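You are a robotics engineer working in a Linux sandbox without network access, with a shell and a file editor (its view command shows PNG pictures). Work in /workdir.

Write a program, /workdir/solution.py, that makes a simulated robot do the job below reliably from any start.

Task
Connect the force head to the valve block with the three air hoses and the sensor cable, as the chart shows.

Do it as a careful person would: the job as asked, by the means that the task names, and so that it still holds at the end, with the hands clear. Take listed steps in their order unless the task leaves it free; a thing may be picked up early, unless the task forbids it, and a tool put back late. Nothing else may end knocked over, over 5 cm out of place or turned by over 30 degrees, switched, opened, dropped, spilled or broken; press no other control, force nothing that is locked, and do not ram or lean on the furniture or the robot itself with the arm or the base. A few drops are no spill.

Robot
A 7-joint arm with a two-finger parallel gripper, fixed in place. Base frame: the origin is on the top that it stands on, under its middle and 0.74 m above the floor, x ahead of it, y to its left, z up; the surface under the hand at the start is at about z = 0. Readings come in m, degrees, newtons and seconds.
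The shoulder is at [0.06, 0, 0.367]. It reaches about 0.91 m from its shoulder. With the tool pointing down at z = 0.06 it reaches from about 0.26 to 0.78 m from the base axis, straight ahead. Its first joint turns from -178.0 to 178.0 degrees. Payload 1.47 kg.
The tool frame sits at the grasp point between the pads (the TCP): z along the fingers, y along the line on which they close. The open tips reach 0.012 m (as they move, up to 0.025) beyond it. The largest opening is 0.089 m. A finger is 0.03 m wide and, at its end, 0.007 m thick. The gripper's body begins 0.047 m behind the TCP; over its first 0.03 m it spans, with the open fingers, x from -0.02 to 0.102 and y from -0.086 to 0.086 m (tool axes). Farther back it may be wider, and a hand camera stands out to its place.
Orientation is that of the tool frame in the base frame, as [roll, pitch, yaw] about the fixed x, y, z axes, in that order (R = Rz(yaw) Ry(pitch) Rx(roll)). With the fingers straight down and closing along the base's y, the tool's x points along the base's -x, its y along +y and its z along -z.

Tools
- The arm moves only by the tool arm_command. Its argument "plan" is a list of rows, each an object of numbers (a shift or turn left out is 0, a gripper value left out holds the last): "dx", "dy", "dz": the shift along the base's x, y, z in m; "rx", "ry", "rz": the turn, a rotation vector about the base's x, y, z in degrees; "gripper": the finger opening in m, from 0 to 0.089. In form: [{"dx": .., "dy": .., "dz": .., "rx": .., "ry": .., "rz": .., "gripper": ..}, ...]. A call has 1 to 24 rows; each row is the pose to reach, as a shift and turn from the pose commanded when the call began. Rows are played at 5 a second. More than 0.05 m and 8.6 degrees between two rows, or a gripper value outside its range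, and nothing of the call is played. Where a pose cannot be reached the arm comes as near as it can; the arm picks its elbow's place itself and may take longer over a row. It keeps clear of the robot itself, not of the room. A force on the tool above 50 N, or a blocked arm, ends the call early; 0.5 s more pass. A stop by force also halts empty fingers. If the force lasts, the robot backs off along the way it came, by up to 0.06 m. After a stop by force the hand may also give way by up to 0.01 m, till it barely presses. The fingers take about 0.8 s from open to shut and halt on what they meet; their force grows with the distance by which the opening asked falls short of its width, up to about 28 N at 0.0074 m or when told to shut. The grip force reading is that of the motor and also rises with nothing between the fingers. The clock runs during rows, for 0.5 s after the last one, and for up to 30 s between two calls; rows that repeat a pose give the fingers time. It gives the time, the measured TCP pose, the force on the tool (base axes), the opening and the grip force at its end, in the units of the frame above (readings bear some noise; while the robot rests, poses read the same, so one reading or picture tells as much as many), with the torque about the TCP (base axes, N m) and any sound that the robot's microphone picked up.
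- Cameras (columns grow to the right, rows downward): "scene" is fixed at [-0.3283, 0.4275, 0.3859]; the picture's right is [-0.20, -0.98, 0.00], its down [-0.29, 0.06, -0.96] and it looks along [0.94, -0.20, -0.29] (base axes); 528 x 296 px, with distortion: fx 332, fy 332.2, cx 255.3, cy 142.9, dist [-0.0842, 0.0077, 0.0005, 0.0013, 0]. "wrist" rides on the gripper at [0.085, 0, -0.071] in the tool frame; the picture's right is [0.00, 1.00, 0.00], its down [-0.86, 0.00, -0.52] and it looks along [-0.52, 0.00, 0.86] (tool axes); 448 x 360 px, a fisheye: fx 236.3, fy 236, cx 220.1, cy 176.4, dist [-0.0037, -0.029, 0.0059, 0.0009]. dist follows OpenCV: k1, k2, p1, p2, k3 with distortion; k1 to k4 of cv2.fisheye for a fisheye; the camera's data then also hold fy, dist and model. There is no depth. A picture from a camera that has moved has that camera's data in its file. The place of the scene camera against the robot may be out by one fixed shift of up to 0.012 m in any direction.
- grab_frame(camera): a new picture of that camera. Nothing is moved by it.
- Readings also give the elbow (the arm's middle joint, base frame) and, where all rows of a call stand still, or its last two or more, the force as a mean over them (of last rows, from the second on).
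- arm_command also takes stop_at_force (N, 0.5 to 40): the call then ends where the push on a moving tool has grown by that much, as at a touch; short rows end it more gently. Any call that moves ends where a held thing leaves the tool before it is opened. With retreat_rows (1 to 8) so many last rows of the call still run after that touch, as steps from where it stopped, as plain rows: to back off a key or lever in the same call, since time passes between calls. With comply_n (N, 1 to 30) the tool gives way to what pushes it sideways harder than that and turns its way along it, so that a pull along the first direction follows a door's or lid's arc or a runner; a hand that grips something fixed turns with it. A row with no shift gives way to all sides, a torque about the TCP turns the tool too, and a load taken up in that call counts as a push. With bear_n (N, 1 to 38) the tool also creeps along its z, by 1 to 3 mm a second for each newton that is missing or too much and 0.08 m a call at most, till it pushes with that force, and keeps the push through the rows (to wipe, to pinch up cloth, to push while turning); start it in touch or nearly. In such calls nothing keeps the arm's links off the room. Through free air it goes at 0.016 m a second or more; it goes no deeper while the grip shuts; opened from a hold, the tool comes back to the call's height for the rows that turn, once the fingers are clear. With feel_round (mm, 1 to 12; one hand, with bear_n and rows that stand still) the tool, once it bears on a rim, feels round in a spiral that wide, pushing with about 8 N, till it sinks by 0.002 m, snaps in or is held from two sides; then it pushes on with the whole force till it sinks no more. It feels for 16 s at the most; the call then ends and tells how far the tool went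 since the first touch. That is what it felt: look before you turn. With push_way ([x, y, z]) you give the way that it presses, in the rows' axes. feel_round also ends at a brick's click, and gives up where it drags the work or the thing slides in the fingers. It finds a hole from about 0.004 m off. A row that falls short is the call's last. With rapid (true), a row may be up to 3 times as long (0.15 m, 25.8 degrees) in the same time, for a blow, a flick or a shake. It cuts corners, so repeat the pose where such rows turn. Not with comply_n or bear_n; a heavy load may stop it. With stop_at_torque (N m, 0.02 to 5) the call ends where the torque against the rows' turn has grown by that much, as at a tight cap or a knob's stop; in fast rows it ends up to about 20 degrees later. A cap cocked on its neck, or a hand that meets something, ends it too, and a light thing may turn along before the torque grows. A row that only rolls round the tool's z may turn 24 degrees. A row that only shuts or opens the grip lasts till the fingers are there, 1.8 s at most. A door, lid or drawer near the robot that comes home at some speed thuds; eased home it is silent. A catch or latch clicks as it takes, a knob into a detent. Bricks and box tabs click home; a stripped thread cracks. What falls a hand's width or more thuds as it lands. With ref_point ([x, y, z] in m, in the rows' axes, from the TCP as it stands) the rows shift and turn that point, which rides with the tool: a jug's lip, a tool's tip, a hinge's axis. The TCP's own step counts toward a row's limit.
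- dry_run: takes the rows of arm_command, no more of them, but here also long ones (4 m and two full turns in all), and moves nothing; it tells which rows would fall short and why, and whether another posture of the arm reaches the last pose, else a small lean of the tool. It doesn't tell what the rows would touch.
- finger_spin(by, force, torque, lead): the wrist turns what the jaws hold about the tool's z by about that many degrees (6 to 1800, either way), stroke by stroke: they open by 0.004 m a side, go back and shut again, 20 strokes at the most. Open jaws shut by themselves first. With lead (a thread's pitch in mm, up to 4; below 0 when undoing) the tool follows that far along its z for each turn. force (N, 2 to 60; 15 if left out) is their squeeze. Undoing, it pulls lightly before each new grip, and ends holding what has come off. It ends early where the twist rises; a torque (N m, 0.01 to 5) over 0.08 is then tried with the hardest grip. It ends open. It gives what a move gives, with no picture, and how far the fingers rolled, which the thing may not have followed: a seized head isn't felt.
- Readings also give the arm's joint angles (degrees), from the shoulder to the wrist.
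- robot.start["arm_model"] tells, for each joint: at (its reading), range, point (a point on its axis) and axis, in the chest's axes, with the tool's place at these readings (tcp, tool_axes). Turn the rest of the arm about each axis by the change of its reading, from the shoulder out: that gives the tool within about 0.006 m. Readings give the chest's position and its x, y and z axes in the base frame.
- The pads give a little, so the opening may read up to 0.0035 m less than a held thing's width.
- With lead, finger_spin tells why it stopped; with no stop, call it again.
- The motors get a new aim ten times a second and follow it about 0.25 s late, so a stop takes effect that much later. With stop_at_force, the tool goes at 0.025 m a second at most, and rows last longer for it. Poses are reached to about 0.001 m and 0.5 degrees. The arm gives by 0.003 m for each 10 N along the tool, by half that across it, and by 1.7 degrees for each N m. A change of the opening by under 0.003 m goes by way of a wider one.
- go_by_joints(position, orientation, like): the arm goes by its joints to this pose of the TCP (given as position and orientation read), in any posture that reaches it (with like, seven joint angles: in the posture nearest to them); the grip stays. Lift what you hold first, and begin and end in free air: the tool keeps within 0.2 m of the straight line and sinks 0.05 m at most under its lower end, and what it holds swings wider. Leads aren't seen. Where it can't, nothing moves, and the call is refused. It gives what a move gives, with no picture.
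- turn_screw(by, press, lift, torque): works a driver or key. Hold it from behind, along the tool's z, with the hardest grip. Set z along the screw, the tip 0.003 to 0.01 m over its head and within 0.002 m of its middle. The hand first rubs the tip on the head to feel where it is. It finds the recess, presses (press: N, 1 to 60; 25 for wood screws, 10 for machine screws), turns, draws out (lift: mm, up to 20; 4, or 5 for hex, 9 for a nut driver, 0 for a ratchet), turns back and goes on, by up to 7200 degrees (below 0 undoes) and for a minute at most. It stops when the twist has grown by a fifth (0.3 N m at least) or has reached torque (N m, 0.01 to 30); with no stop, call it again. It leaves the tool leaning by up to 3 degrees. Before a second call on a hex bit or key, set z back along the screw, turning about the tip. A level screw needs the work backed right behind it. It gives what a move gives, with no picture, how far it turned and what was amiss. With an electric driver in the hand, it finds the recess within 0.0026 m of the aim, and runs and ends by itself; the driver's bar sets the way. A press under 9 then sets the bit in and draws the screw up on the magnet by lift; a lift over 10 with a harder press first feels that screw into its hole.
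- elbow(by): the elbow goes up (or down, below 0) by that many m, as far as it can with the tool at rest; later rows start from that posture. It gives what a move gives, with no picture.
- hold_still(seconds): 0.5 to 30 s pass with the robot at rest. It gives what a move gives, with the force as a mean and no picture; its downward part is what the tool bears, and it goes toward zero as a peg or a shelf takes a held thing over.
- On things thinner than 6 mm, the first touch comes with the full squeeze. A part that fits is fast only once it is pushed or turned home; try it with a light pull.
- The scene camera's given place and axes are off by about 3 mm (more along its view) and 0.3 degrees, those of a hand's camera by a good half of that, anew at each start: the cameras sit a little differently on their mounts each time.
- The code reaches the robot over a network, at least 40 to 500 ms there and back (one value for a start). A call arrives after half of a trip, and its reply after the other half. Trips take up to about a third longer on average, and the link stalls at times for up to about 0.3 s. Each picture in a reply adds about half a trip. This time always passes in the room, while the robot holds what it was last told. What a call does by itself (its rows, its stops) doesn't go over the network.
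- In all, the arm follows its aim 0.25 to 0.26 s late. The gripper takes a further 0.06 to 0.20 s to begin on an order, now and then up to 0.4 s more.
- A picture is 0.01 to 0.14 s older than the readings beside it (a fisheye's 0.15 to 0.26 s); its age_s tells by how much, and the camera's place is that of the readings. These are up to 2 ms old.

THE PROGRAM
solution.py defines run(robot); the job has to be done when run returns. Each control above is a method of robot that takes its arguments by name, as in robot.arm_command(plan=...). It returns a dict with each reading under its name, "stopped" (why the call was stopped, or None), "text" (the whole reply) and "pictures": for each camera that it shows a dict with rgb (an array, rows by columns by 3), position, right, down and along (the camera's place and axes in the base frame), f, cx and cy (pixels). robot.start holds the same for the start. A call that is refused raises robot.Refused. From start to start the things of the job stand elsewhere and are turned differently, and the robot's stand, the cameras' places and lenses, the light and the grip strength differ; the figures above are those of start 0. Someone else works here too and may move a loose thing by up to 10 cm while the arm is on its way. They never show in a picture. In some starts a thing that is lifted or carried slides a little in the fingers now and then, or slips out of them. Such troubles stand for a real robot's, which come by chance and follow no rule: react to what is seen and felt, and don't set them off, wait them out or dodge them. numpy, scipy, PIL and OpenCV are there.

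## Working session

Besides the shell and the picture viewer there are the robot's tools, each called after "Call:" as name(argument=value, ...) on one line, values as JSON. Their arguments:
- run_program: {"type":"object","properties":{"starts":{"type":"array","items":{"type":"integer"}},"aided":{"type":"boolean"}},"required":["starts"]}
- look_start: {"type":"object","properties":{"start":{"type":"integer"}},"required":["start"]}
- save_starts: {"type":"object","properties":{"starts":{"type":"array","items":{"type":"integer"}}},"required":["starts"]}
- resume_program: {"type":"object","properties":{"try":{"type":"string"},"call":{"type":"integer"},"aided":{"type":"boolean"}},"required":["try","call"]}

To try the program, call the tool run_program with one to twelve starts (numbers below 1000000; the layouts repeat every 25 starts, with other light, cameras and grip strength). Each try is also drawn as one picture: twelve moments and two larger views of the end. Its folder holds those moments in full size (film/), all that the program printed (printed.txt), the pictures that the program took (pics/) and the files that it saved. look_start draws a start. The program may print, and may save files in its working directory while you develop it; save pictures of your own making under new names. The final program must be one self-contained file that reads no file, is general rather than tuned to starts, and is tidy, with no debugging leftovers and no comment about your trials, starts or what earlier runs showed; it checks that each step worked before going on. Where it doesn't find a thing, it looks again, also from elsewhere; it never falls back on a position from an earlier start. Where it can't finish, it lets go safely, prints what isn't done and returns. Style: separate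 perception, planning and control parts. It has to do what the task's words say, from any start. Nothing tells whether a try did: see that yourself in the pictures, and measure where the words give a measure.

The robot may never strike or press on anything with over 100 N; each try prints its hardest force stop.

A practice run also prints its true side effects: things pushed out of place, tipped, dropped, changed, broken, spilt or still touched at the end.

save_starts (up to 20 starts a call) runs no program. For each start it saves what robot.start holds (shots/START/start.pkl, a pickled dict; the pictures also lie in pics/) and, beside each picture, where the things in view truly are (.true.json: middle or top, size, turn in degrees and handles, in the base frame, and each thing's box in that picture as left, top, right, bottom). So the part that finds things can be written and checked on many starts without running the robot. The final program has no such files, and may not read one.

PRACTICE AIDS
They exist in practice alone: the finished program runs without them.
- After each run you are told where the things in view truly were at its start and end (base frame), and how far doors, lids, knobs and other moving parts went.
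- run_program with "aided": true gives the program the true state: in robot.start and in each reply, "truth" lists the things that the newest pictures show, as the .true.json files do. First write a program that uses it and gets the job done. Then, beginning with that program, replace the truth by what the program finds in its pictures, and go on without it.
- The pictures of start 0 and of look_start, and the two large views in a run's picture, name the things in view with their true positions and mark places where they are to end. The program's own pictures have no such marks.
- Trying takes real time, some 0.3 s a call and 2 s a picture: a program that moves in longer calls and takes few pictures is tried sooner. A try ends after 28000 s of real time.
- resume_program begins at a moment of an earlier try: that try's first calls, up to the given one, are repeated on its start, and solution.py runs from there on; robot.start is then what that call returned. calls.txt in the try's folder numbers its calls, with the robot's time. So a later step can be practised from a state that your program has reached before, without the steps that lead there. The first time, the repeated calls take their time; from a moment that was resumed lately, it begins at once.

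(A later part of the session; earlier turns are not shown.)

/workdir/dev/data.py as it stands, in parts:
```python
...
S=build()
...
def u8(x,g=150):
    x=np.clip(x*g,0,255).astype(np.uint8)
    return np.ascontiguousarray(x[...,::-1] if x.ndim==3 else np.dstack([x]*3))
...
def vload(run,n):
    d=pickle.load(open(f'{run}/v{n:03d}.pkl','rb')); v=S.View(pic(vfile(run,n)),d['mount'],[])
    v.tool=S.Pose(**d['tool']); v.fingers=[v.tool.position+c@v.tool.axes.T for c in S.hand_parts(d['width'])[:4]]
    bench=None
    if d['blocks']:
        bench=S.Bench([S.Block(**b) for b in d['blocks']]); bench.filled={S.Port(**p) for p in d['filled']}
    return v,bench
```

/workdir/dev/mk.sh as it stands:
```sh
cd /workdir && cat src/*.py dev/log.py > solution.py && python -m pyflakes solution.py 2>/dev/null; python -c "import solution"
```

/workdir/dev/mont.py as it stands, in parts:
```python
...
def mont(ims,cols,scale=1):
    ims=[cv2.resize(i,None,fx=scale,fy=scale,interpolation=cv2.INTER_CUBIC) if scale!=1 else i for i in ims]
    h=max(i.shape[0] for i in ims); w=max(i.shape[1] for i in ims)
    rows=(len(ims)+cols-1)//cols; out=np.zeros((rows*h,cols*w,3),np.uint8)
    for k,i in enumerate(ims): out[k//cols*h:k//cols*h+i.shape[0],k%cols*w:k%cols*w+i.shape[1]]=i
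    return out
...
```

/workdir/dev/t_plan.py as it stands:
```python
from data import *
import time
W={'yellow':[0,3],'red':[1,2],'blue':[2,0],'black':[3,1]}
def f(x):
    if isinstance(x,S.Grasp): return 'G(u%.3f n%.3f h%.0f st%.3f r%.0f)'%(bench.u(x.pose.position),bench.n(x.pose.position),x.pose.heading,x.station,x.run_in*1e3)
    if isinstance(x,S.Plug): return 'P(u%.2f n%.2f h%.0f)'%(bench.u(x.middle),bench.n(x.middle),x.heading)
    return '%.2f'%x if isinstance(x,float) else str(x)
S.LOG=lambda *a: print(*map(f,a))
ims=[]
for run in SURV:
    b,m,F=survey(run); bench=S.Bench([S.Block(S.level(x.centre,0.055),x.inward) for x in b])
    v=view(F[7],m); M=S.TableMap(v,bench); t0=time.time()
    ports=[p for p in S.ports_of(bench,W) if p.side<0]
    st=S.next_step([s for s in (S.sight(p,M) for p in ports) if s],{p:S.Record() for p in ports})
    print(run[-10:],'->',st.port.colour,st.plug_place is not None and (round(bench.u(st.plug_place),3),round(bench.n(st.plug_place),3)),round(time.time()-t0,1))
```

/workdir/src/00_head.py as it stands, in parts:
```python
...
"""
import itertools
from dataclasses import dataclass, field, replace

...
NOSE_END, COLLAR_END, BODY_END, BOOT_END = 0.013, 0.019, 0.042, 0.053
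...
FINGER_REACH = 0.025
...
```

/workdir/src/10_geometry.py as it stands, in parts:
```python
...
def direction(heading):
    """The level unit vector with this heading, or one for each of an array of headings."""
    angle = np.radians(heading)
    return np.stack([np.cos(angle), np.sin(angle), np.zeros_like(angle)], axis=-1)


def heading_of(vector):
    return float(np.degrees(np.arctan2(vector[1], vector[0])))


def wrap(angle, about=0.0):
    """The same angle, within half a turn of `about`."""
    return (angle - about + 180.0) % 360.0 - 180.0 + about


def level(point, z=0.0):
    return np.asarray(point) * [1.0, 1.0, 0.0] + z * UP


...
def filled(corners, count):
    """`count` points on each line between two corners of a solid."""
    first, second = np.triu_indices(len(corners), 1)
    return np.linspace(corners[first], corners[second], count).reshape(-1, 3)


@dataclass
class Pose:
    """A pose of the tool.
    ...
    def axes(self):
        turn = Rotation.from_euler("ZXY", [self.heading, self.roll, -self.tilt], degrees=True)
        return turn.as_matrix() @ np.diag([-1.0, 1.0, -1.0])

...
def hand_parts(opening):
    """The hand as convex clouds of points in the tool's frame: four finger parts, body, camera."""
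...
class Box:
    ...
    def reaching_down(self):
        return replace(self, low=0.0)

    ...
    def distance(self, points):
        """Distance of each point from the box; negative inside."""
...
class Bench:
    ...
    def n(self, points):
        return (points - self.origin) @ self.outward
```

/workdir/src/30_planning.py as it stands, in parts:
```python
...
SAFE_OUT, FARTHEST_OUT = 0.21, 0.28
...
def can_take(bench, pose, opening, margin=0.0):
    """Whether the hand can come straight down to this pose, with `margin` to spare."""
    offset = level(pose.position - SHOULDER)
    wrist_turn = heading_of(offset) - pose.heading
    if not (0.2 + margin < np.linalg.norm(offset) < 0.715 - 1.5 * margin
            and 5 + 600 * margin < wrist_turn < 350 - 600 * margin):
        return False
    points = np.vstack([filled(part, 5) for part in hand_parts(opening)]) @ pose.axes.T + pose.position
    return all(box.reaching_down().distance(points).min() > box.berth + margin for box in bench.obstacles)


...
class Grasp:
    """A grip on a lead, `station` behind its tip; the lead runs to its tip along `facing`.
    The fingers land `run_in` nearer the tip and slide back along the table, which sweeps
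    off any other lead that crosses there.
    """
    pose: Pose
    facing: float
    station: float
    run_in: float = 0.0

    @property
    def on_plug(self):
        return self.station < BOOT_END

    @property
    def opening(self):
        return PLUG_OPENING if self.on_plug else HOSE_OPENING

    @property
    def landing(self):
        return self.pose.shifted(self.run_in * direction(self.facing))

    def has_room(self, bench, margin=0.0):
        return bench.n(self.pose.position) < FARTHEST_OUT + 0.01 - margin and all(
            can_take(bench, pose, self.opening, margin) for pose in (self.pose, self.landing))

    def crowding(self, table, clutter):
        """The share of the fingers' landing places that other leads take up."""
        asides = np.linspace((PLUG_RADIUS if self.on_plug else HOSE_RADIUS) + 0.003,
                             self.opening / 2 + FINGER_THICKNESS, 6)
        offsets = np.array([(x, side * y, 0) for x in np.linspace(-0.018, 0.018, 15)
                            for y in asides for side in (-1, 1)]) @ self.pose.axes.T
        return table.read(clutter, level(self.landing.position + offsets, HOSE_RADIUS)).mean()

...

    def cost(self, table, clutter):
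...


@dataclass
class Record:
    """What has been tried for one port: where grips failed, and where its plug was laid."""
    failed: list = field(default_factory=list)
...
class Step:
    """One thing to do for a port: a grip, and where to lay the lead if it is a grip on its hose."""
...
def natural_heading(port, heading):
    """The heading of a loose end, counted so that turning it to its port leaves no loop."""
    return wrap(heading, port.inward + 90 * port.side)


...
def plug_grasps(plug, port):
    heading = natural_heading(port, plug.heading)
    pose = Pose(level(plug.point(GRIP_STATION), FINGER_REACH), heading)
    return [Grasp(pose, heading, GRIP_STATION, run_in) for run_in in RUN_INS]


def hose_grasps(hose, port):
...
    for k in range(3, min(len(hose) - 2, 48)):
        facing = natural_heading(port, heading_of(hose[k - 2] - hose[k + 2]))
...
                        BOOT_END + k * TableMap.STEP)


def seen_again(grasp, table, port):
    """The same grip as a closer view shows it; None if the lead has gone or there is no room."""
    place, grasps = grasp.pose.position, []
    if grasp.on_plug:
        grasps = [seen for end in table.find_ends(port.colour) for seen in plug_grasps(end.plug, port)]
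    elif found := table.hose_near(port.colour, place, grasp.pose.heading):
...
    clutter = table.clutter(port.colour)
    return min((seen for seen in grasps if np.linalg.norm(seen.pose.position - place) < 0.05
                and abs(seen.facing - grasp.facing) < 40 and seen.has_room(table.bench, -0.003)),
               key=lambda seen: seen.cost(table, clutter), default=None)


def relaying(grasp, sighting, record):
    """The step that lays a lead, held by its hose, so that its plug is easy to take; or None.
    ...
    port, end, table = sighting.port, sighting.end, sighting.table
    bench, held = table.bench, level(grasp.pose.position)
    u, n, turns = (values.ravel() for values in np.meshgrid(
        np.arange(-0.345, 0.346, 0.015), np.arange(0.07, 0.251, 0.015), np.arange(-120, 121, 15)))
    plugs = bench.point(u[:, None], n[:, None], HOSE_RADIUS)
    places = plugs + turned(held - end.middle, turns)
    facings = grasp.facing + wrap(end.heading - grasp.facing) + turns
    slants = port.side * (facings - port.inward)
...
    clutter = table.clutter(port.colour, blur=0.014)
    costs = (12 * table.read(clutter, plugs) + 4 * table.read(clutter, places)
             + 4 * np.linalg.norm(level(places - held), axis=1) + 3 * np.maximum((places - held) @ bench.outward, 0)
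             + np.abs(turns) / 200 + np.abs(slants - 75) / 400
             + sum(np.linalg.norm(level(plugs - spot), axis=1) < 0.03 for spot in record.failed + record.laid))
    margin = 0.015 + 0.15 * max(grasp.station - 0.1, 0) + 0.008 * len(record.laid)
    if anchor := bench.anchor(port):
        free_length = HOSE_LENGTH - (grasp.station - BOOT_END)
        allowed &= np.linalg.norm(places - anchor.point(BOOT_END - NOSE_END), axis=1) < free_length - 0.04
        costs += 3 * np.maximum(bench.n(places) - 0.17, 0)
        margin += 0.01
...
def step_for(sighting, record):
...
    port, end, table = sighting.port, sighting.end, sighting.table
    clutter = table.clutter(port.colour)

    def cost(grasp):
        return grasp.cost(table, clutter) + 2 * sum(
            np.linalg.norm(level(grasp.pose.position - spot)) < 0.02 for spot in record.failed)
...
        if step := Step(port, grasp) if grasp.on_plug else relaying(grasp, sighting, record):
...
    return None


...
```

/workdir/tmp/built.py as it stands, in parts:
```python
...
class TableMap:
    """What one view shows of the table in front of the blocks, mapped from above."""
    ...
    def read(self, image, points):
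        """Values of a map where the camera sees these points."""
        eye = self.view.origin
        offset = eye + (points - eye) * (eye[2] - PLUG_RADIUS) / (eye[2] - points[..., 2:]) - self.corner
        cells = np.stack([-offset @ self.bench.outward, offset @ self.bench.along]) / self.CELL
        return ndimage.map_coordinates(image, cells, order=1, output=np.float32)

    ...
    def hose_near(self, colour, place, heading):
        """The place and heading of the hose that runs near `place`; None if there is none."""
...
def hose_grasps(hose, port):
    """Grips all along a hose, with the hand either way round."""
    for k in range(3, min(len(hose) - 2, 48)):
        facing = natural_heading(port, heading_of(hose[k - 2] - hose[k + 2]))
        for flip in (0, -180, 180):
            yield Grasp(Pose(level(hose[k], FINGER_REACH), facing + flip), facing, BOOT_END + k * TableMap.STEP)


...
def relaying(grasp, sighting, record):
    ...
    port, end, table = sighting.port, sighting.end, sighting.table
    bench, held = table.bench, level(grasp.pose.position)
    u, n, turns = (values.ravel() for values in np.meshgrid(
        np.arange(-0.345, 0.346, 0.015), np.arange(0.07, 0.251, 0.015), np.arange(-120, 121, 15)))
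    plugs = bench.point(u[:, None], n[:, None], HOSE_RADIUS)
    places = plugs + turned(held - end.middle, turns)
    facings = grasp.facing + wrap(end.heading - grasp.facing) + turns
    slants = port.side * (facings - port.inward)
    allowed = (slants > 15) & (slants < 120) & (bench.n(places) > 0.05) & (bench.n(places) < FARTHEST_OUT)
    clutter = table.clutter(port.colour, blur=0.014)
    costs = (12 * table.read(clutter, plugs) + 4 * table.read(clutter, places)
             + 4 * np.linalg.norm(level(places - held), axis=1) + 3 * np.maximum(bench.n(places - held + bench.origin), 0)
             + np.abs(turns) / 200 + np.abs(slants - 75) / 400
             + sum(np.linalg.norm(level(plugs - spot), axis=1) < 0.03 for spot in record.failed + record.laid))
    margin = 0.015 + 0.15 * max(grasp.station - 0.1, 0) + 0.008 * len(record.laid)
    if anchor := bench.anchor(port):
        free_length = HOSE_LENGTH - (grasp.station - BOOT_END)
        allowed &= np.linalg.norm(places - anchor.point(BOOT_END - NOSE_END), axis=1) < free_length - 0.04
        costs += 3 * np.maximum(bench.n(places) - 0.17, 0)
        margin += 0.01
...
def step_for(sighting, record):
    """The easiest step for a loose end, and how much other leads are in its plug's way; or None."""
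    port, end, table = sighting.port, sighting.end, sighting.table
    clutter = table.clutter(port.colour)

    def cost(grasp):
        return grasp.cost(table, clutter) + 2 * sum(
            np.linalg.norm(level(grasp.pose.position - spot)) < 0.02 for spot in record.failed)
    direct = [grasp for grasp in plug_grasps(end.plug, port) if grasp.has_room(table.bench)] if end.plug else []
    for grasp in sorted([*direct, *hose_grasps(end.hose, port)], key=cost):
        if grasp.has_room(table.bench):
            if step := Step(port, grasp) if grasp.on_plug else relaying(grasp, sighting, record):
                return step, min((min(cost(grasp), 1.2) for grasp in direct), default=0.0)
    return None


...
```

```bash
cd /workdir && python - <<'E'
def sub(f,a,b,n=1):
    s=open(f).read(); assert s.count(a)>=1,(f,a); open(f,'w').write(s.replace(a,b,n))
p='src/30_planning.py'
sub(p,'''    """Grips all along a hose, with the hand either way round."""
    for k in range(3, min(len(hose) - 2, 48)):
        facing = natural_heading(port, heading_of(hose[k - 2] - hose[k + 2]))
        for flip in (0, -180, 180):
            yield Grasp(Pose(level(hose[k], FINGER_REACH), facing + flip), facing, BOOT_END + k * TableMap.STEP)
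''','''    """Grips all along a hose, with the hand either way round, and square or a little askew."""
    for k in range(3, min(len(hose) - 2, 48)):
        facing = natural_heading(port, heading_of(hose[k - 2] - hose[k + 2]))
        for flip, skew in itertools.product((0, -180, 180), (0, -11, 11)):
            yield Grasp(Pose(level(hose[k], FINGER_REACH), facing + flip + skew), facing,
                        BOOT_END + k * TableMap.STEP)
''')
sub(p,'''    def cost(self, table, clutter):
        if self.on_plug:
            effort = 0.15 + 6 * abs(self.run_in) if self.run_in else 0.0
        else:
            effort = 1.0 + 6 * self.station + 0.1 * (self.pose.heading != self.facing)
        return effort + 30 * self.crowding(table, clutter)
''','''    @property
    def effort(self):
        if self.on_plug:
            return 0.15 + 6 * abs(self.run_in) if self.run_in else 0.0
        twist = self.pose.heading - self.facing
        return 1.0 + 6 * self.station + abs(twist) / 1800 + abs(wrap(2 * twist)) / 80

    def cost(self, table, clutter):
        return self.effort + 30 * self.crowding(table, clutter)
''')
sub(p,'''    elif found := table.hose_near(port.colour, place, grasp.pose.heading):
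        pose = Pose(level(found[0], FINGER_REACH), found[1])
        grasps = [Grasp(pose, grasp.facing + pose.heading - grasp.pose.heading, grasp.station)]
''','''    elif found := table.hose_near(port.colour, place, grasp.pose.heading):
        point, heading = found
        facing = grasp.facing + wrap(2 * (heading - grasp.facing)) / 2
        grasps = [Grasp(Pose(level(point + shift * direction(facing), FINGER_REACH), heading + skew),
                        facing, grasp.station + abs(shift))
                  for skew in (0, -6, 6, -12, 12) for shift in (0, -0.005, 0.005)]
''')
sub(p,'''    allowed = (slants > 15) & (slants < 120) & (bench.n(places) > 0.05) & (bench.n(places) < FARTHEST_OUT)
''','''    allowed = ((slants > 15) & (slants < 120) & (bench.n(places) > 0.05) & (bench.n(places) < FARTHEST_OUT)
               & (np.abs(turns) <= max(15, 120 * (0.1 / grasp.station) ** 2)))
''')
sub(p,"3 * np.maximum(bench.n(places - held + bench.origin), 0)","3 * np.maximum((places - held) @ bench.outward, 0)")
sub(p,'''    """The easiest step for a loose end, and how much other leads are in its plug's way; or None."""''','''    """The easiest step for a loose end, and how much harder other leads make it; or None."""''')
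sub(p,'''    direct = [grasp for grasp in plug_grasps(end.plug, port) if grasp.has_room(table.bench)] if end.plug else []
    for grasp in sorted([*direct, *hose_grasps(end.hose, port)], key=cost):
        if grasp.has_room(table.bench):
            if step := Step(port, grasp) if grasp.on_plug else relaying(grasp, sighting, record):
                return step, min((min(cost(grasp), 1.2) for grasp in direct), default=0.0)
    return None
''','''    grasps = [*(plug_grasps(end.plug, port) if end.plug else []), *hose_grasps(end.hose, port)]
    grasps = [grasp for grasp in grasps if grasp.has_room(table.bench)]
    for grasp in sorted(grasps, key=cost)[:40]:
        if step := Step(port, grasp) if grasp.on_plug else relaying(grasp, sighting, record):
            return step, min(cost(grasp) - min(other.effort for other in grasps), 1.2)
    return None
''')
E
sh dev/mk.sh; python dev/t_plan.py | grep -v 'red\|blue.*None$' | cut -c1-150
cat > dev/t_h.py <<'E'
from data import *
ims=[]
for run,pair in (('011_start8',(47,48)),('011_start8',(84,86)),('011_start0',(72,73))):
    Ms=[S.TableMap(*vload('/workdir/runs/'+run,n)) for n in pair]
    im=np.zeros(Ms[0].seen.shape+(3,),np.float32)
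    for k,M in enumerate(Ms): im[...,k]=np.max([M.maps[c] for c in S.COLOURS],0)
    ims.append(u8(im,255)[40:290,100:560])
cv2.imwrite('/workdir/tmp/m.png',mont(ims,3,1.15))
E
python dev/t_h.py
```

```text
   option yellow 0.58 0.5116752 P(u-0.15 n0.14 h-165) G(u-0.141 n0.145 h-165 st0.035 r60) None
   option blue 2.41 0.00 P(u-0.15 n0.06 h-153) G(u-0.109 n0.081 h-152 st0.077 r0) G(u-0.195 n0.095 h-167 st0.077 r0)
   option black 0.98 0.33 P(u-0.16 n0.12 h178) G(u-0.153 n0.125 h-182 st0.035 r30) None
   option yellow 0.50 0.43 P(u-0.24 n0.03 h-119) G(u-0.028 n0.083 h-136 st0.253 r0) G(u0.072 n0.128 h-151 st0.253 r0)
   option black 1.10 0.0 P(u-0.20 n0.09 h-134) G(u-0.194 n0.087 h-134 st0.035 r0) None
   option yellow 0.07 0.00 P(u-0.17 n0.07 h-166) G(u-0.126 n0.079 h-169 st0.077 r0) G(u-0.134 n0.098 h-184 st0.077 r0)
   option blue 1.51 0.00 P(u-0.35 n0.13 h180) G(u-0.284 n0.133 h-178 st0.093 r0) G(u-0.193 n0.129 h-178 st0.093 r0)
   option black 2.45 0.00 P(u-0.31 n0.01 h-175) G(u-0.002 n0.033 h-179 st0.341 r0) G(u0.080 n0.167 h-194 st0.341 r0)
08_start10 -> yellow (np.float64(-0.18), np.float64(0.1)) 4.0
   option yellow 0.07 0.00 P(u-0.13 n0.02 h-135) G(u-0.007 n0.021 h-126 st0.149 r0) G(u-0.077 n0.097 h-126 st0.149 r0)
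   option black 1.10 0.00 P(u-0.24 n0.06 h-129) G(u-0.087 n0.074 h-132 st0.189 r0) G(u-0.038 n0.092 h-147 st0.189 r0)
08_start11 -> yellow (np.float64(-0.195), np.float64(0.1)) 4.0
   option yellow 0.07 0.0 P(u-0.14 n0.08 h179) G(u-0.140 n0.076 h-181 st0.035 r0) None
   option blue 0.84 0.00 P(u-0.32 n0.18 h166) G(u-0.264 n0.165 h-193 st0.093 r0) G(u-0.263 n0.186 h-208 st0.093 r0)
   option black 1.10 0.00 P(u-0.23 n0.05 h173) G(u-0.002 n0.036 h-175 st0.261 r0) G(u0.049 n0.097 h-175 st0.261 r0)
08_start13 -> yellow False 3.4
   option yellow 0.41 0.33 P(u-0.16 n0.04 h-175) G(u-0.014 n0.048 h-171 st0.181 r0) G(u0.027 n0.098 h-186 st0.181 r0)
   option blue 1.51 0.00 P(u-0.37 n0.12 h171) G(u-0.270 n0.110 h-185 st0.133 r0) G(u-0.154 n0.114 h-170 st0.133 r0)
   option black 1.10 0.0 P(u-0.17 n0.18 h178) G(u-0.165 n0.180 h-182 st0.035 r0) None
   option yellow 0.07 0.00 None G(u-0.034 n0.043 h-89 st0.101 r0) G(u-0.022 n0.112 h-194 st0.101 r0)
   option black 1.10 0.00 P(u-0.29 n0.12 h170) G(u-0.249 n0.112 h-189 st0.077 r0) G(u-0.209 n0.106 h-189 st0.077 r0)
08_start18 -> yellow (np.float64(-0.09), np.float64(0.13)) 4.0
   option yellow 0.07 0.00 P(u-0.16 n0.07 h-172) G(u-0.115 n0.079 h-172 st0.077 r0) G(u-0.074 n0.095 h-187 st0.077 r0)
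   option blue 1.51 0.00 P(u-0.34 n0.16 h176) G(u-0.279 n0.159 h-179 st0.093 r0) G(u-0.226 n0.186 h-194 st0.093 r0)
   option black 1.10 0.0 P(u-0.21 n0.13 h-177) G(u-0.204 n0.131 h-177 st0.035 r0) None
08_start19 -> yellow (np.float64(-0.12), np.float64(0.1)) 6.5
   option yellow 0.97 1.9769455e-09 P(u-0.25 n0.15 h170) G(u-0.249 n0.148 h-190 st0.035 r0) None
   option black 1.55 0.00 P(u-0.10 n0.05 h-132) G(u-0.069 n0.081 h-134 st0.077 r0) G(u-0.210 n0.098 h-164 st0.077 r0)
08_start23 -> blue False 4.9
   option yellow 0.07 0.00 P(u-0.15 n0.04 h-170) G(u-0.014 n0.060 h-168 st0.165 r0) G(u-0.010 n0.065 h-198 st0.165 r0)
   option black 1.10 0.00 P(u-0.31 n0.08 h-177) G(u-0.260 n0.079 h-175 st0.077 r0) G(u-0.209 n0.087 h-175 st0.077 r0)
008_start9 -> yellow (np.float64(-0.135), np.float64(0.115)) 8.1
```

View /workdir/tmp/m.png

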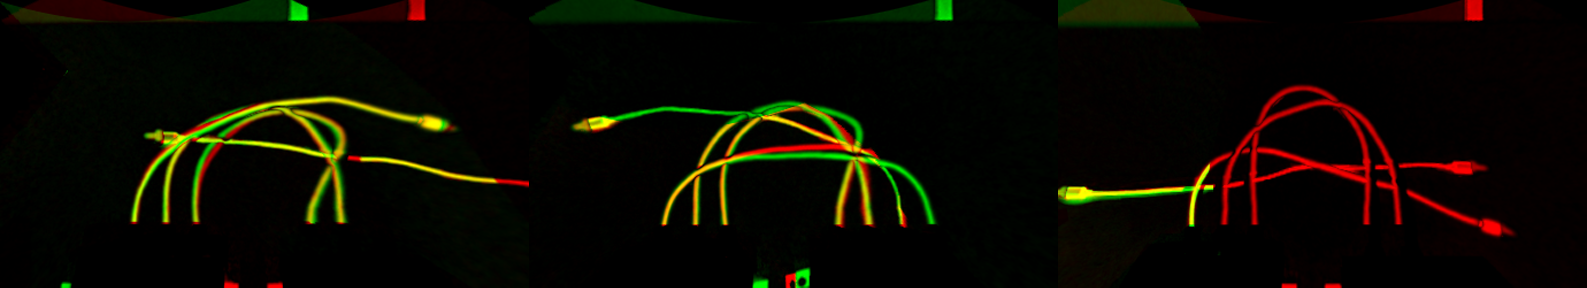

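```bash
cd /workdir && python - <<'E'
def sub(f,a,b,n=1):
    s=open(f).read(); assert s.count(a)>=1,(f,a); open(f,'w').write(s.replace(a,b,n))
sub('src/00_head.py','import itertools\n','import functools\nimport itertools\n')
sub('src/10_geometry.py','''@dataclass
class Box:''','''@functools.lru_cache
def hand_points(opening):
    return np.unique(np.vstack([filled(part, 5) for part in hand_parts(opening)]).round(5), axis=0)


@dataclass
class Box:''')
sub('src/30_planning.py','''    points = np.vstack([filled(part, 5) for part in hand_parts(opening)]) @ pose.axes.T + pose.position
    return all(box.reaching_down().distance(points).min() > box.berth + margin for box in bench.obstacles)''','''    points = hand_points(opening) @ pose.axes.T + pose.position
    return all(box.distance(level(pose.position, box.low)) > 0.2
               or box.reaching_down().distance(points).min() > box.berth + margin for box in bench.obstacles)''')
E
sh dev/mk.sh; python dev/t_plan.py | grep -- '->' | cut -c1-150; nproc
```

```text
07_start15 -> red (np.float64(-0.27), np.float64(0.13)) 2.6
007_start8 -> red False 2.2
08_start10 -> yellow (np.float64(-0.18), np.float64(0.1)) 2.6
08_start11 -> yellow (np.float64(-0.195), np.float64(0.1)) 3.7
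08_start13 -> yellow False 3.5
08_start14 -> red (np.float64(-0.27), np.float64(0.175)) 3.3
08_start18 -> yellow (np.float64(-0.09), np.float64(0.13)) 2.2
08_start19 -> yellow (np.float64(-0.12), np.float64(0.1)) 3.1
08_start23 -> blue False 2.6
008_start9 -> yellow (np.float64(-0.135), np.float64(0.115)) 2.6
2
```

Call:
run_program(starts=[100,108,109,110,111,115,118,123])

```text
start 100: the program ran to its end; ended at 837 s after 450 calls; force stops 0; side effects: none; picture: runs/012_start100/film.png
truly, at the start (base frame, m): red air hose middle [0.571, 0.324, 0.004]; red coupling middle [0.828, 0.303, 0.007], turned 82.0 degrees; red coupling middle [0.313, 0.345, 0.007], turned 81.0 degrees; blue air hose middle [0.453, 0.208, 0.005]; blue coupling middle [0.705, 0.16, 0.007], turned 84.0 degrees; blue coupling middle [0.206, 0.279, 0.007], turned 75.0 degrees; yellow sensor cable middle [0.565, 0.245, 0.004]; yellow connector middle [0.823, 0.248, 0.007], turned 88.0 degrees; yellow connector middle [0.307, 0.238, 0.008], turned -176.0 degrees; black air hose middle [0.421, 0.212, 0.004]; black coupling middle [0.677, 0.227, 0.007], turned 84.0 degrees; black coupling middle [0.164, 0.194, 0.007], turned 84.0 degrees
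truly, at the end (base frame, m): red air hose middle [0.47, 0.242, 0.032]; red coupling middle [0.589, 0.117, 0.055], turned -175.0 degrees; red coupling middle [0.36, 0.117, 0.055], turned -174.0 degrees; blue air hose middle [0.496, 0.217, 0.033]; blue coupling middle [0.672, 0.117, 0.055], turned -177.0 degrees; blue coupling middle [0.32, 0.117, 0.055], turned 134.0 degrees; yellow sensor cable middle [0.461, 0.25, 0.029]; yellow connector middle [0.547, 0.117, 0.055], turned -180.0 degrees; yellow connector middle [0.402, 0.123, 0.055], turned -79.0 degrees; black air hose middle [0.454, 0.219, 0.043]; black coupling middle [0.63, 0.117, 0.055], turned -179.0 degrees; black coupling middle [0.278, 0.117, 0.055], turned 77.0 degrees
Trouble with the blue lead's plug on the far block: another lead is in the way.
Trouble with the blue lead's plug on the far block: another lead is in the way.
Trouble with the blue lead's plug on the far block: another lead is in the way.
Trouble with the blue lead's plug on the far block: the fingers came down on something.
Trouble with the blue lead's plug on the far block: it cannot be taken where it was seen.
Trouble with the blue lead's plug on the far block: the fingers came down on something.
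Trouble with the blue lead's plug on the far block: the fingers came down on something.
Trouble with the blue lead's plug on the far block: the fingers came down on something.
Trouble with the black lead's plug on the far block: another lead is in the way.
Trouble with the black lead's plug on the far block: another lead is in the way.
Done: all four leads are connected as the chart shows.

start 108: the program ran to its end; ended at 822 s after 433 calls; force stops 1, the hardest at 70 N; side effects: none; picture: runs/012_start108/film.png
truly, at the start (base frame, m): red air hose middle [0.365, 0.435, 0.004]; red coupling middle [0.571, 0.59, 0.007], turned 123.0 degrees; red coupling middle [0.159, 0.28, 0.007], turned 123.0 degrees; blue air hose middle [0.399, 0.383, 0.004]; blue coupling middle [0.613, 0.527, 0.008], turned 42.0 degrees; blue coupling middle [0.187, 0.236, 0.007], turned 115.0 degrees; yellow sensor cable middle [0.415, 0.263, 0.003]; yellow connector middle [0.552, 0.481, 0.013], turned 106.0 degrees; yellow connector middle [0.28, 0.043, 0.007], turned 146.0 degrees; black air hose middle [0.45, 0.296, 0.005]; black coupling middle [0.635, 0.476, 0.007], turned 124.0 degrees; black coupling middle [0.267, 0.115, 0.007], turned 140.0 degrees
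truly, at the end (base frame, m): red air hose middle [0.37, 0.29, 0.034]; red coupling middle [0.546, 0.287, 0.055], turned -137.0 degrees; red coupling middle [0.383, 0.126, 0.055], turned 61.0 degrees; blue air hose middle [0.41, 0.291, 0.032]; blue coupling middle [0.605, 0.346, 0.055], turned -118.0 degrees; blue coupling middle [0.355, 0.097, 0.055], turned 115.0 degrees; yellow sensor cable middle [0.375, 0.302, 0.025]; yellow connector middle [0.516, 0.257, 0.055], turned -112.0 degrees; yellow connector middle [0.414, 0.156, 0.055], turned 65.0 degrees; black air hose middle [0.377, 0.266, 0.039]; black coupling middle [0.575, 0.317, 0.055], turned 149.0 degrees; black coupling middle [0.322, 0.071, 0.054], turned 44.0 degrees
Trouble with the yellow lead's plug on the near block: another lead is in the way.
Trouble with the black lead's plug on the far block: another lead is in the way.
Trouble with the black lead's plug on the far block: another lead is in the way.
Trouble with the black lead's plug on the far block: a move was stopped: stopped in row 13: the force on the tool passed its limit at 70 N (the readings are from after the stop); the commanded pose is now the measured one.
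Done: all four leads are connected as the chart shows.

start 109: the program ran to its end; ended at 854 s after 432 calls; force stops 1, the hardest at 60 N; side effects: none; picture: runs/012_start109/film.png
truly, at the start (base frame, m): red air hose middle [0.544, 0.314, 0.004]; red coupling middle [0.288, 0.346, 0.007], turned 76.0 degrees; blue air hose middle [0.474, 0.328, 0.005]; blue coupling middle [0.731, 0.339, 0.007], turned 81.0 degrees; blue coupling middle [0.216, 0.312, 0.007], turned 82.0 degrees; yellow sensor cable middle [0.577, 0.189, 0.003]; yellow connector middle [0.831, 0.233, 0.007], turned 98.0 degrees; yellow connector middle [0.323, 0.146, 0.007], turned 98.0 degrees; black air hose middle [0.419, 0.2, 0.004]; black coupling middle [0.677, 0.217, 0.007], turned 89.0 degrees; black coupling middle [0.162, 0.183, 0.007], turned 89.0 degrees
truly, at the end (base frame, m): red air hose middle [0.463, 0.243, 0.034]; red coupling middle [0.589, 0.117, 0.055], turned -72.0 degrees; red coupling middle [0.361, 0.118, 0.055], turned 169.0 degrees; blue air hose middle [0.486, 0.221, 0.039]; blue coupling middle [0.672, 0.121, 0.055], turned -173.0 degrees; blue coupling middle [0.32, 0.118, 0.055], turned 86.0 degrees; yellow sensor cable middle [0.445, 0.242, 0.024]; yellow connector middle [0.547, 0.117, 0.055], turned 180.0 degrees; yellow connector middle [0.395, 0.151, 0.01], turned -118.0 degrees; black air hose middle [0.46, 0.215, 0.032]; black coupling middle [0.631, 0.117, 0.055], turned 175.0 degrees; black coupling middle [0.278, 0.118, 0.054], turned 112.0 degrees
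Trouble with the yellow lead's plug on the near block: another lead is in the way.
Trouble with the yellow lead's plug on the near block: it cannot be taken where it was seen.
Trouble with the yellow lead's plug on the near block: another lead is in the way.
Trouble with the yellow lead's plug on the near block: the fingers came down on something.
Trouble with the yellow lead's plug on the near block: another lead is in the way.
Trouble with the yellow lead's plug on the near block: the fingers came down on something.
Trouble with the red lead's plug on the far block: another lead is in the way.
Trouble with the yellow lead's plug on the near block: the fingers came down on something.
Trouble with the yellow lead's plug on the near block: the fingers came down on something.
Trouble with the black lead's plug on the far block: a move was stopped: stopped in row 15: the force on the tool passed its limit at 60 N (the readings are from after the stop); the commanded pose is now the measured one.
Not done: the yellow lead's plug on the near block

start 110: the program ran to its end; ended at 444 s after 207 calls; force stops 1, the hardest at 50 N; side effects: none; picture: runs/012_start110/film.png
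truly, at the start (base frame, m): red air hose middle [0.557, 0.308, 0.004]; red coupling middle [0.815, 0.325, 0.007], turned 90.0 degrees; red coupling middle [0.3, 0.292, 0.007], turned 89.0 degrees; blue air hose middle [0.382, 0.239, 0.004]; blue coupling middle [0.639, 0.228, 0.008], turned 174.0 degrees; blue coupling middle [0.124, 0.239, 0.007], turned 85.0 degrees; yellow sensor cable middle [0.552, 0.228, 0.003]; yellow connector middle [0.804, 0.284, 0.007], turned 97.0 degrees; yellow connector middle [0.3, 0.174, 0.007], turned 95.0 degrees; black air hose middle [0.415, 0.131, 0.004]; black coupling middle [0.672, 0.152, 0.007], turned 90.0 degrees; black coupling middle [0.157, 0.11, 0.007], turned 90.0 degrees
truly, at the end (base frame, m): red air hose middle [0.365, 0.351, -0.006]; red coupling middle [0.37, 0.484, -0.188], turned -102.0 degrees; red coupling middle [0.361, 0.117, 0.055], turned -142.0 degrees; blue air hose middle [0.483, 0.267, 0.017]; blue coupling middle [0.724, 0.282, 0.009], turned -122.0 degrees; blue coupling middle [0.319, 0.12, 0.054], turned 44.0 degrees; yellow sensor cable middle [0.478, 0.28, 0.021]; yellow connector middle [0.699, 0.301, 0.008], turned -92.0 degrees; yellow connector middle [0.403, 0.117, 0.055], turned -80.0 degrees; black air hose middle [0.438, 0.246, 0.016]; black coupling middle [0.679, 0.221, 0.008], turned -107.0 degrees; black coupling middle [0.277, 0.122, 0.055], turned 145.0 degrees
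Trouble with the blue lead's plug on the near block: another lead is in the way.
Stopped: the arm fell short of a pose
Not done: the yellow lead's plug on the far block; the red lead's plug on the far block; the blue lead's plug on the far block; the black lead's plug on the far block

start 111: the program ran to its end; ended at 1417 s after 705 calls; force stops 1, the hardest at 56 N; side effects: none; picture: runs/012_start111/film.png
truly, at the start (base frame, m): red air hose middle [0.457, 0.361, 0.005]; red coupling middle [0.626, 0.556, 0.007], turned 132.0 degrees; red coupling middle [0.277, 0.178, 0.007], turned -21.0 degrees; blue air hose middle [0.42, 0.363, 0.004]; blue coupling middle [0.639, 0.499, 0.007], turned 121.0 degrees; blue coupling middle [0.207, 0.219, 0.007], turned 127.0 degrees; yellow sensor cable middle [0.546, 0.305, 0.003]; yellow connector middle [0.729, 0.488, 0.007], turned 133.0 degrees; yellow connector middle [0.364, 0.124, 0.007], turned 133.0 degrees; black air hose middle [0.41, 0.266, 0.006]; black coupling middle [0.54, 0.487, 0.009], turned -115.0 degrees; black coupling middle [0.256, 0.059, 0.007], turned 137.0 degrees
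truly, at the end (base frame, m): red air hose middle [0.377, 0.293, 0.026]; red coupling middle [0.546, 0.287, 0.054], turned 43.0 degrees; red coupling middle [0.384, 0.126, 0.054], turned 47.0 degrees; blue air hose middle [0.406, 0.29, 0.039]; blue coupling middle [0.603, 0.348, 0.055], turned -131.0 degrees; blue coupling middle [0.355, 0.097, 0.055], turned -153.0 degrees; yellow sensor cable middle [0.367, 0.294, 0.034]; yellow connector middle [0.516, 0.257, 0.056], turned 54.0 degrees; yellow connector middle [0.414, 0.156, 0.055], turned 44.0 degrees; black air hose middle [0.382, 0.265, 0.036]; black coupling middle [0.575, 0.317, 0.055], turned -134.0 degrees; black coupling middle [0.325, 0.067, 0.054], turned -136.0 degrees
Trouble with the yellow lead's plug on the far block: a move was stopped: stopped in row 8: the held thing left the tool; the commanded pose is now the measured one.
Trouble with the red lead's plug on the far block: another lead is in the way.
Trouble with the red lead's plug on the far block: another lead is in the way.
Trouble with the black lead's plug on the far block: another lead is in the way.
Trouble with the red lead's plug on the far block: the fingers came down on something.
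Trouble with the black lead's plug on the far block: another lead is in the way.
Trouble with the red lead's plug on the far block: another lead is in the way.
Trouble with the blue lead's plug on the far block: another lead is in the way.
Trouble with the black lead's plug on the far block: another lead is in the way.
Trouble with the yellow lead's plug on the near block: the fingers did not close on it alone.
Trouble with the yellow lead's plug on the near block: the fingers did not close on it alone.
Trouble with the yellow lead's plug on the near block: the plug did not latch.
Trouble with the yellow lead's plug on the far block: the fingers did not close on it alone.
Trouble with the yellow lead's plug on the far block: the fingers did not close on it alone.
Trouble with the black lead's plug on the far block: another lead is in the way.
Trouble with the black lead's plug on the far block: the fingers did not close on it alone.
Trouble with the yellow lead's plug on the far block: the fingers came down on something.
Trouble with the black lead's plug on the far block: a move was stopped: stopped in row 13: the force on the tool passed its limit at 56 N (the readings are from after the stop); the commanded pose is now the measured one.
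Done: all four leads are connected as the chart shows.

start 115: the program ran to its end; ended at 1475 s after 753 calls; force stops 1, the hardest at 59 N; side effects: none; picture: runs/012_start115/film.png
truly, at the start (base frame, m): red air hose middle [0.404, 0.309, 0.004]; red coupling middle [0.654, 0.37, 0.007], turned 102.0 degrees; red coupling middle [0.153, 0.248, 0.007], turned 101.0 degrees; blue air hose middle [0.556, 0.263, 0.007]; blue coupling middle [0.806, 0.311, 0.007], turned 79.0 degrees; blue coupling middle [0.32, 0.162, 0.008], turned -151.0 degrees; yellow sensor cable middle [0.58, 0.265, 0.003]; yellow connector middle [0.836, 0.251, 0.007], turned 87.0 degrees; yellow connector middle [0.325, 0.248, 0.007], turned 103.0 degrees; black air hose middle [0.567, 0.219, 0.004]; black coupling middle [0.825, 0.223, 0.007], turned 88.0 degrees; black coupling middle [0.31, 0.23, 0.007], turned 80.0 degrees
truly, at the end (base frame, m): red air hose middle [0.335, 0.34, 0.002]; red coupling middle [0.338, 0.474, -0.166], turned -153.0 degrees; red coupling middle [0.361, 0.117, 0.055], turned 15.0 degrees; blue air hose middle [0.489, 0.22, 0.042]; blue coupling middle [0.672, 0.121, 0.055], turned 2.0 degrees; blue coupling middle [0.32, 0.119, 0.055], turned -2.0 degrees; yellow sensor cable middle [0.436, 0.236, 0.032]; yellow connector middle [0.547, 0.117, 0.055], turned -113.0 degrees; yellow connector middle [0.403, 0.117, 0.055], turned -87.0 degrees; black air hose middle [0.396, 0.291, 0.017]; black coupling middle [0.591, 0.257, 0.007], turned -142.0 degrees; black coupling middle [0.277, 0.121, 0.054], turned 77.0 degrees
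 the fingers came down on something.
Trouble with the blue lead's plug on the near block: the fingers came down on something.
Trouble with the blue lead's plug on the near block: another lead is in the way.
Trouble with the blue lead's plug on the near block: another lead is in the way.
Trouble with the blue lead's plug on the near block: another lead is in the way.
Trouble with the blue lead's plug on the near block: another lead is in the way.
Trouble with the blue lead's plug on the near block: another lead is in the way.
Trouble with the blue lead's plug on the near block: another lead is in the way.
Trouble with the blue lead's plug on the far block: another lead is in the way.
Trouble with the blue lead's plug on the far block: another lead is in the way.
Trouble with the red lead's plug on the far block: another lead is in the way.
Trouble with the red lead's plug on the far block: it cannot be taken where it was seen.
Trouble with the blue lead's plug on the far block: another lead is in the way.
Trouble with the blue lead's plug on the near block: another lead is in the way.
Trouble with the red lead's plug on the far block: it cannot be taken where it was seen.
Trouble with the red lead's plug on the far block: it cannot be taken where it was seen.
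Trouble with the red lead's plug on the far block: it cannot be taken where it was seen.
Trouble with the blue lead's plug on the far block: another lead is in the way.
Trouble with the red lead's plug on the far block: it cannot be taken where it was seen.
Trouble with the red lead's plug on the far block: it cannot be taken where it was seen.
Trouble with the red lead's plug on the far block: it cannot be taken where it was seen.
Trouble with the red lead's plug on the far block: it cannot be taken where it was seen.
Trouble with the red lead's plug on the far block: it cannot be taken where it was seen.
Trouble with the red lead's plug on the far block: it cannot be taken where it was seen.
Trouble with the red lead's plug on the far block: it cannot be taken where it was seen.
Trouble with the black lead's plug on the far block: another lead is in the way.
Trouble with the black lead's plug on the far block: a move was stopped: stopped in row 16: the force on the tool passed its limit at 59 N (the readings are from after the stop); the commanded pose is now the measured one.
Stopped: the arm fell short of a pose
Not done: the red lead's plug on the far block; the black lead's plug on the far block

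start 118: the program ran to its end; ended at 1524 s after 776 calls; force stops 0; side effects: al blue hose a on the floor; al blue hose b on the floor; picture: runs/012_start118/film.png
truly, at the start (base frame, m): red air hose middle [0.4, 0.282, 0.005]; red coupling middle [0.654, 0.24, 0.008], turned 171.0 degrees; red coupling middle [0.144, 0.318, 0.007], turned 77.0 degrees; blue air hose middle [0.441, 0.333, 0.004]; blue coupling middle [0.698, 0.308, 0.007], turned 81.0 degrees; blue coupling middle [0.184, 0.357, 0.007], turned 80.0 degrees; yellow sensor cable middle [0.581, 0.238, 0.006]; yellow connector middle [0.821, 0.251, 0.007], turned 81.0 degrees; yellow connector middle [0.443, 0.082, 0.012], turned -7.0 degrees; black air hose middle [0.427, 0.185, 0.004]; black coupling middle [0.681, 0.143, 0.007], turned 73.0 degrees; black coupling middle [0.172, 0.229, 0.007], turned 74.0 degrees
truly, at the end (base frame, m): red air hose middle [0.329, 0.344, -0.004]; red coupling middle [0.322, 0.484, -0.176], turned -111.0 degrees; red coupling middle [0.361, 0.118, 0.055], turned -3.0 degrees; blue air hose middle [0.205, 0.557, -0.734]; blue coupling middle [0.305, 0.725, -0.732], turned -63.0 degrees; yellow sensor cable middle [0.463, 0.243, 0.035]; yellow connector middle [0.547, 0.117, 0.056], turned 0.0 degrees; yellow connector middle [0.403, 0.123, 0.055], turned -1.0 degrees; black air hose middle [0.453, 0.217, 0.034]; black coupling middle [0.63, 0.117, 0.055], turned -176.0 degrees; black coupling middle [0.277, 0.118, 0.055], turned 82.0 degrees
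Trouble with the yellow lead's plug on the near block: the fingers came down on something.
Trouble with the red lead's plug on the far block: it cannot be taken where it was seen.
Trouble with the blue lead's plug on the far block: it cannot be taken where it was seen.
Trouble with the red lead's plug on the far block: the fingers did not close on it alone.
Trouble with the red lead's plug on the far block: it cannot be taken where it was seen.
Trouble with the blue lead's plug on the far block: it cannot be taken where it was seen.
Trouble with the blue lead's plug on the far block: another lead is in the way.
Trouble with the red lead's plug on the far block: it cannot be taken where it was seen.
Trouble with the blue lead's plug on the far block: the fingers came down on something.
Trouble with the red lead's plug on the far block: it cannot be taken where it was seen.
Trouble with the red lead's plug on the far block: the fingers came down on something.
Trouble with the red lead's plug on the far block: it cannot be taken where it was seen.
Trouble with the red lead's plug on the far block: it cannot be taken where it was seen.
Trouble with the red lead's plug on the far block: it cannot be taken where it was seen.
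Trouble with the red lead's plug on the far block: it cannot be taken where it was seen.
Trouble with the red lead's plug on the far block: it cannot be taken where it was seen.
Trouble with the red lead's plug on the far block: it cannot be taken where it was seen.
Trouble with the red lead's plug on the far block: it cannot be taken where it was seen.
Trouble with the red lead's plug on the far block: it cannot be taken where it was seen.
Trouble with the red lead's plug on the far block: it cannot be taken where it was seen.
Trouble with the red lead's plug on the far block: it cannot be taken where it was seen.
Not done: the blue lead's plug on the near block; the red lead's plug on the far block; the blue lead's plug on the far block

start 123: the program ran to its end; ended at 1131 s after 514 calls; force stops 1, the hardest at 61 N; side effects: none; picture: runs/012_start123/film.png
truly, at the start (base frame, m): red air hose middle [0.403, 0.367, 0.004]; red coupling middle [0.661, 0.365, 0.007], turned 86.0 degrees; red coupling middle [0.145, 0.368, 0.007], turned 85.0 degrees; blue air hose middle [0.547, 0.218, 0.004]; blue coupling middle [0.303, 0.299, 0.007], turned 63.0 degrees; yellow sensor cable middle [0.47, 0.204, 0.003]; yellow connector middle [0.217, 0.255, 0.007], turned 78.0 degrees; black air hose middle [0.581, 0.274, 0.005]; black coupling middle [0.83, 0.301, 0.007], turned 76.0 degrees; black coupling middle [0.368, 0.147, 0.008], turned -132.0 degrees
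truly, at the end (base frame, m): red air hose middle [0.469, 0.245, 0.041]; red coupling middle [0.589, 0.118, 0.055], turned -169.0 degrees; red coupling middle [0.361, 0.117, 0.055], turned -78.0 degrees; blue air hose middle [0.449, 0.283, 0.017]; blue coupling middle [0.683, 0.339, 0.008], turned 11.0 degrees; blue coupling middle [0.319, 0.118, 0.054], turned 38.0 degrees; yellow sensor cable middle [0.443, 0.241, 0.03]; yellow connector middle [0.547, 0.117, 0.055], turned -179.0 degrees; yellow connector middle [0.403, 0.118, 0.055], turned 32.0 degrees; black air hose middle [0.402, 0.272, 0.011]; black coupling middle [0.644, 0.319, 0.009], turned -99.0 degrees; black coupling middle [0.222, 0.116, 0.008], turned 169.0 degrees
Trouble with the black lead's plug on the far block: another lead is in the way.
Trouble with the black lead's plug on the far block: it cannot be taken where it was seen.
Trouble with the black lead's plug on the far block: another lead is in the way.
Trouble with the black lead's plug on the far block: another lead is in the way.
Trouble with the black lead's plug on the far block: it cannot be taken where it was seen.
Trouble with the black lead's plug on the far block: the fingers came down on something.
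Trouble with the black lead's plug on the far block: the fingers came down on something.
Trouble with the black lead's plug on the far block: the fingers came down on something.
Trouble with the black lead's plug on the far block: another lead is in the way.
Trouble with the black lead's plug on the far block: another lead is in the way.
Trouble with the black lead's plug on the far block: another lead is in the way.
Trouble with the black lead's plug on the far block: a move was stopped: stopped in row 12: the force on the tool passed its limit at 61 N (the readings are from after the stop); the commanded pose is now the measured one.
Trouble with the black lead's plug on the far block: another lead is in the way.
Trouble with the black lead's plug on the far block: the arm fell short of a pose.
Not done: the black lead's plug on the near block; the blue lead's plug on the far block; the black lead's plug on the far block
```

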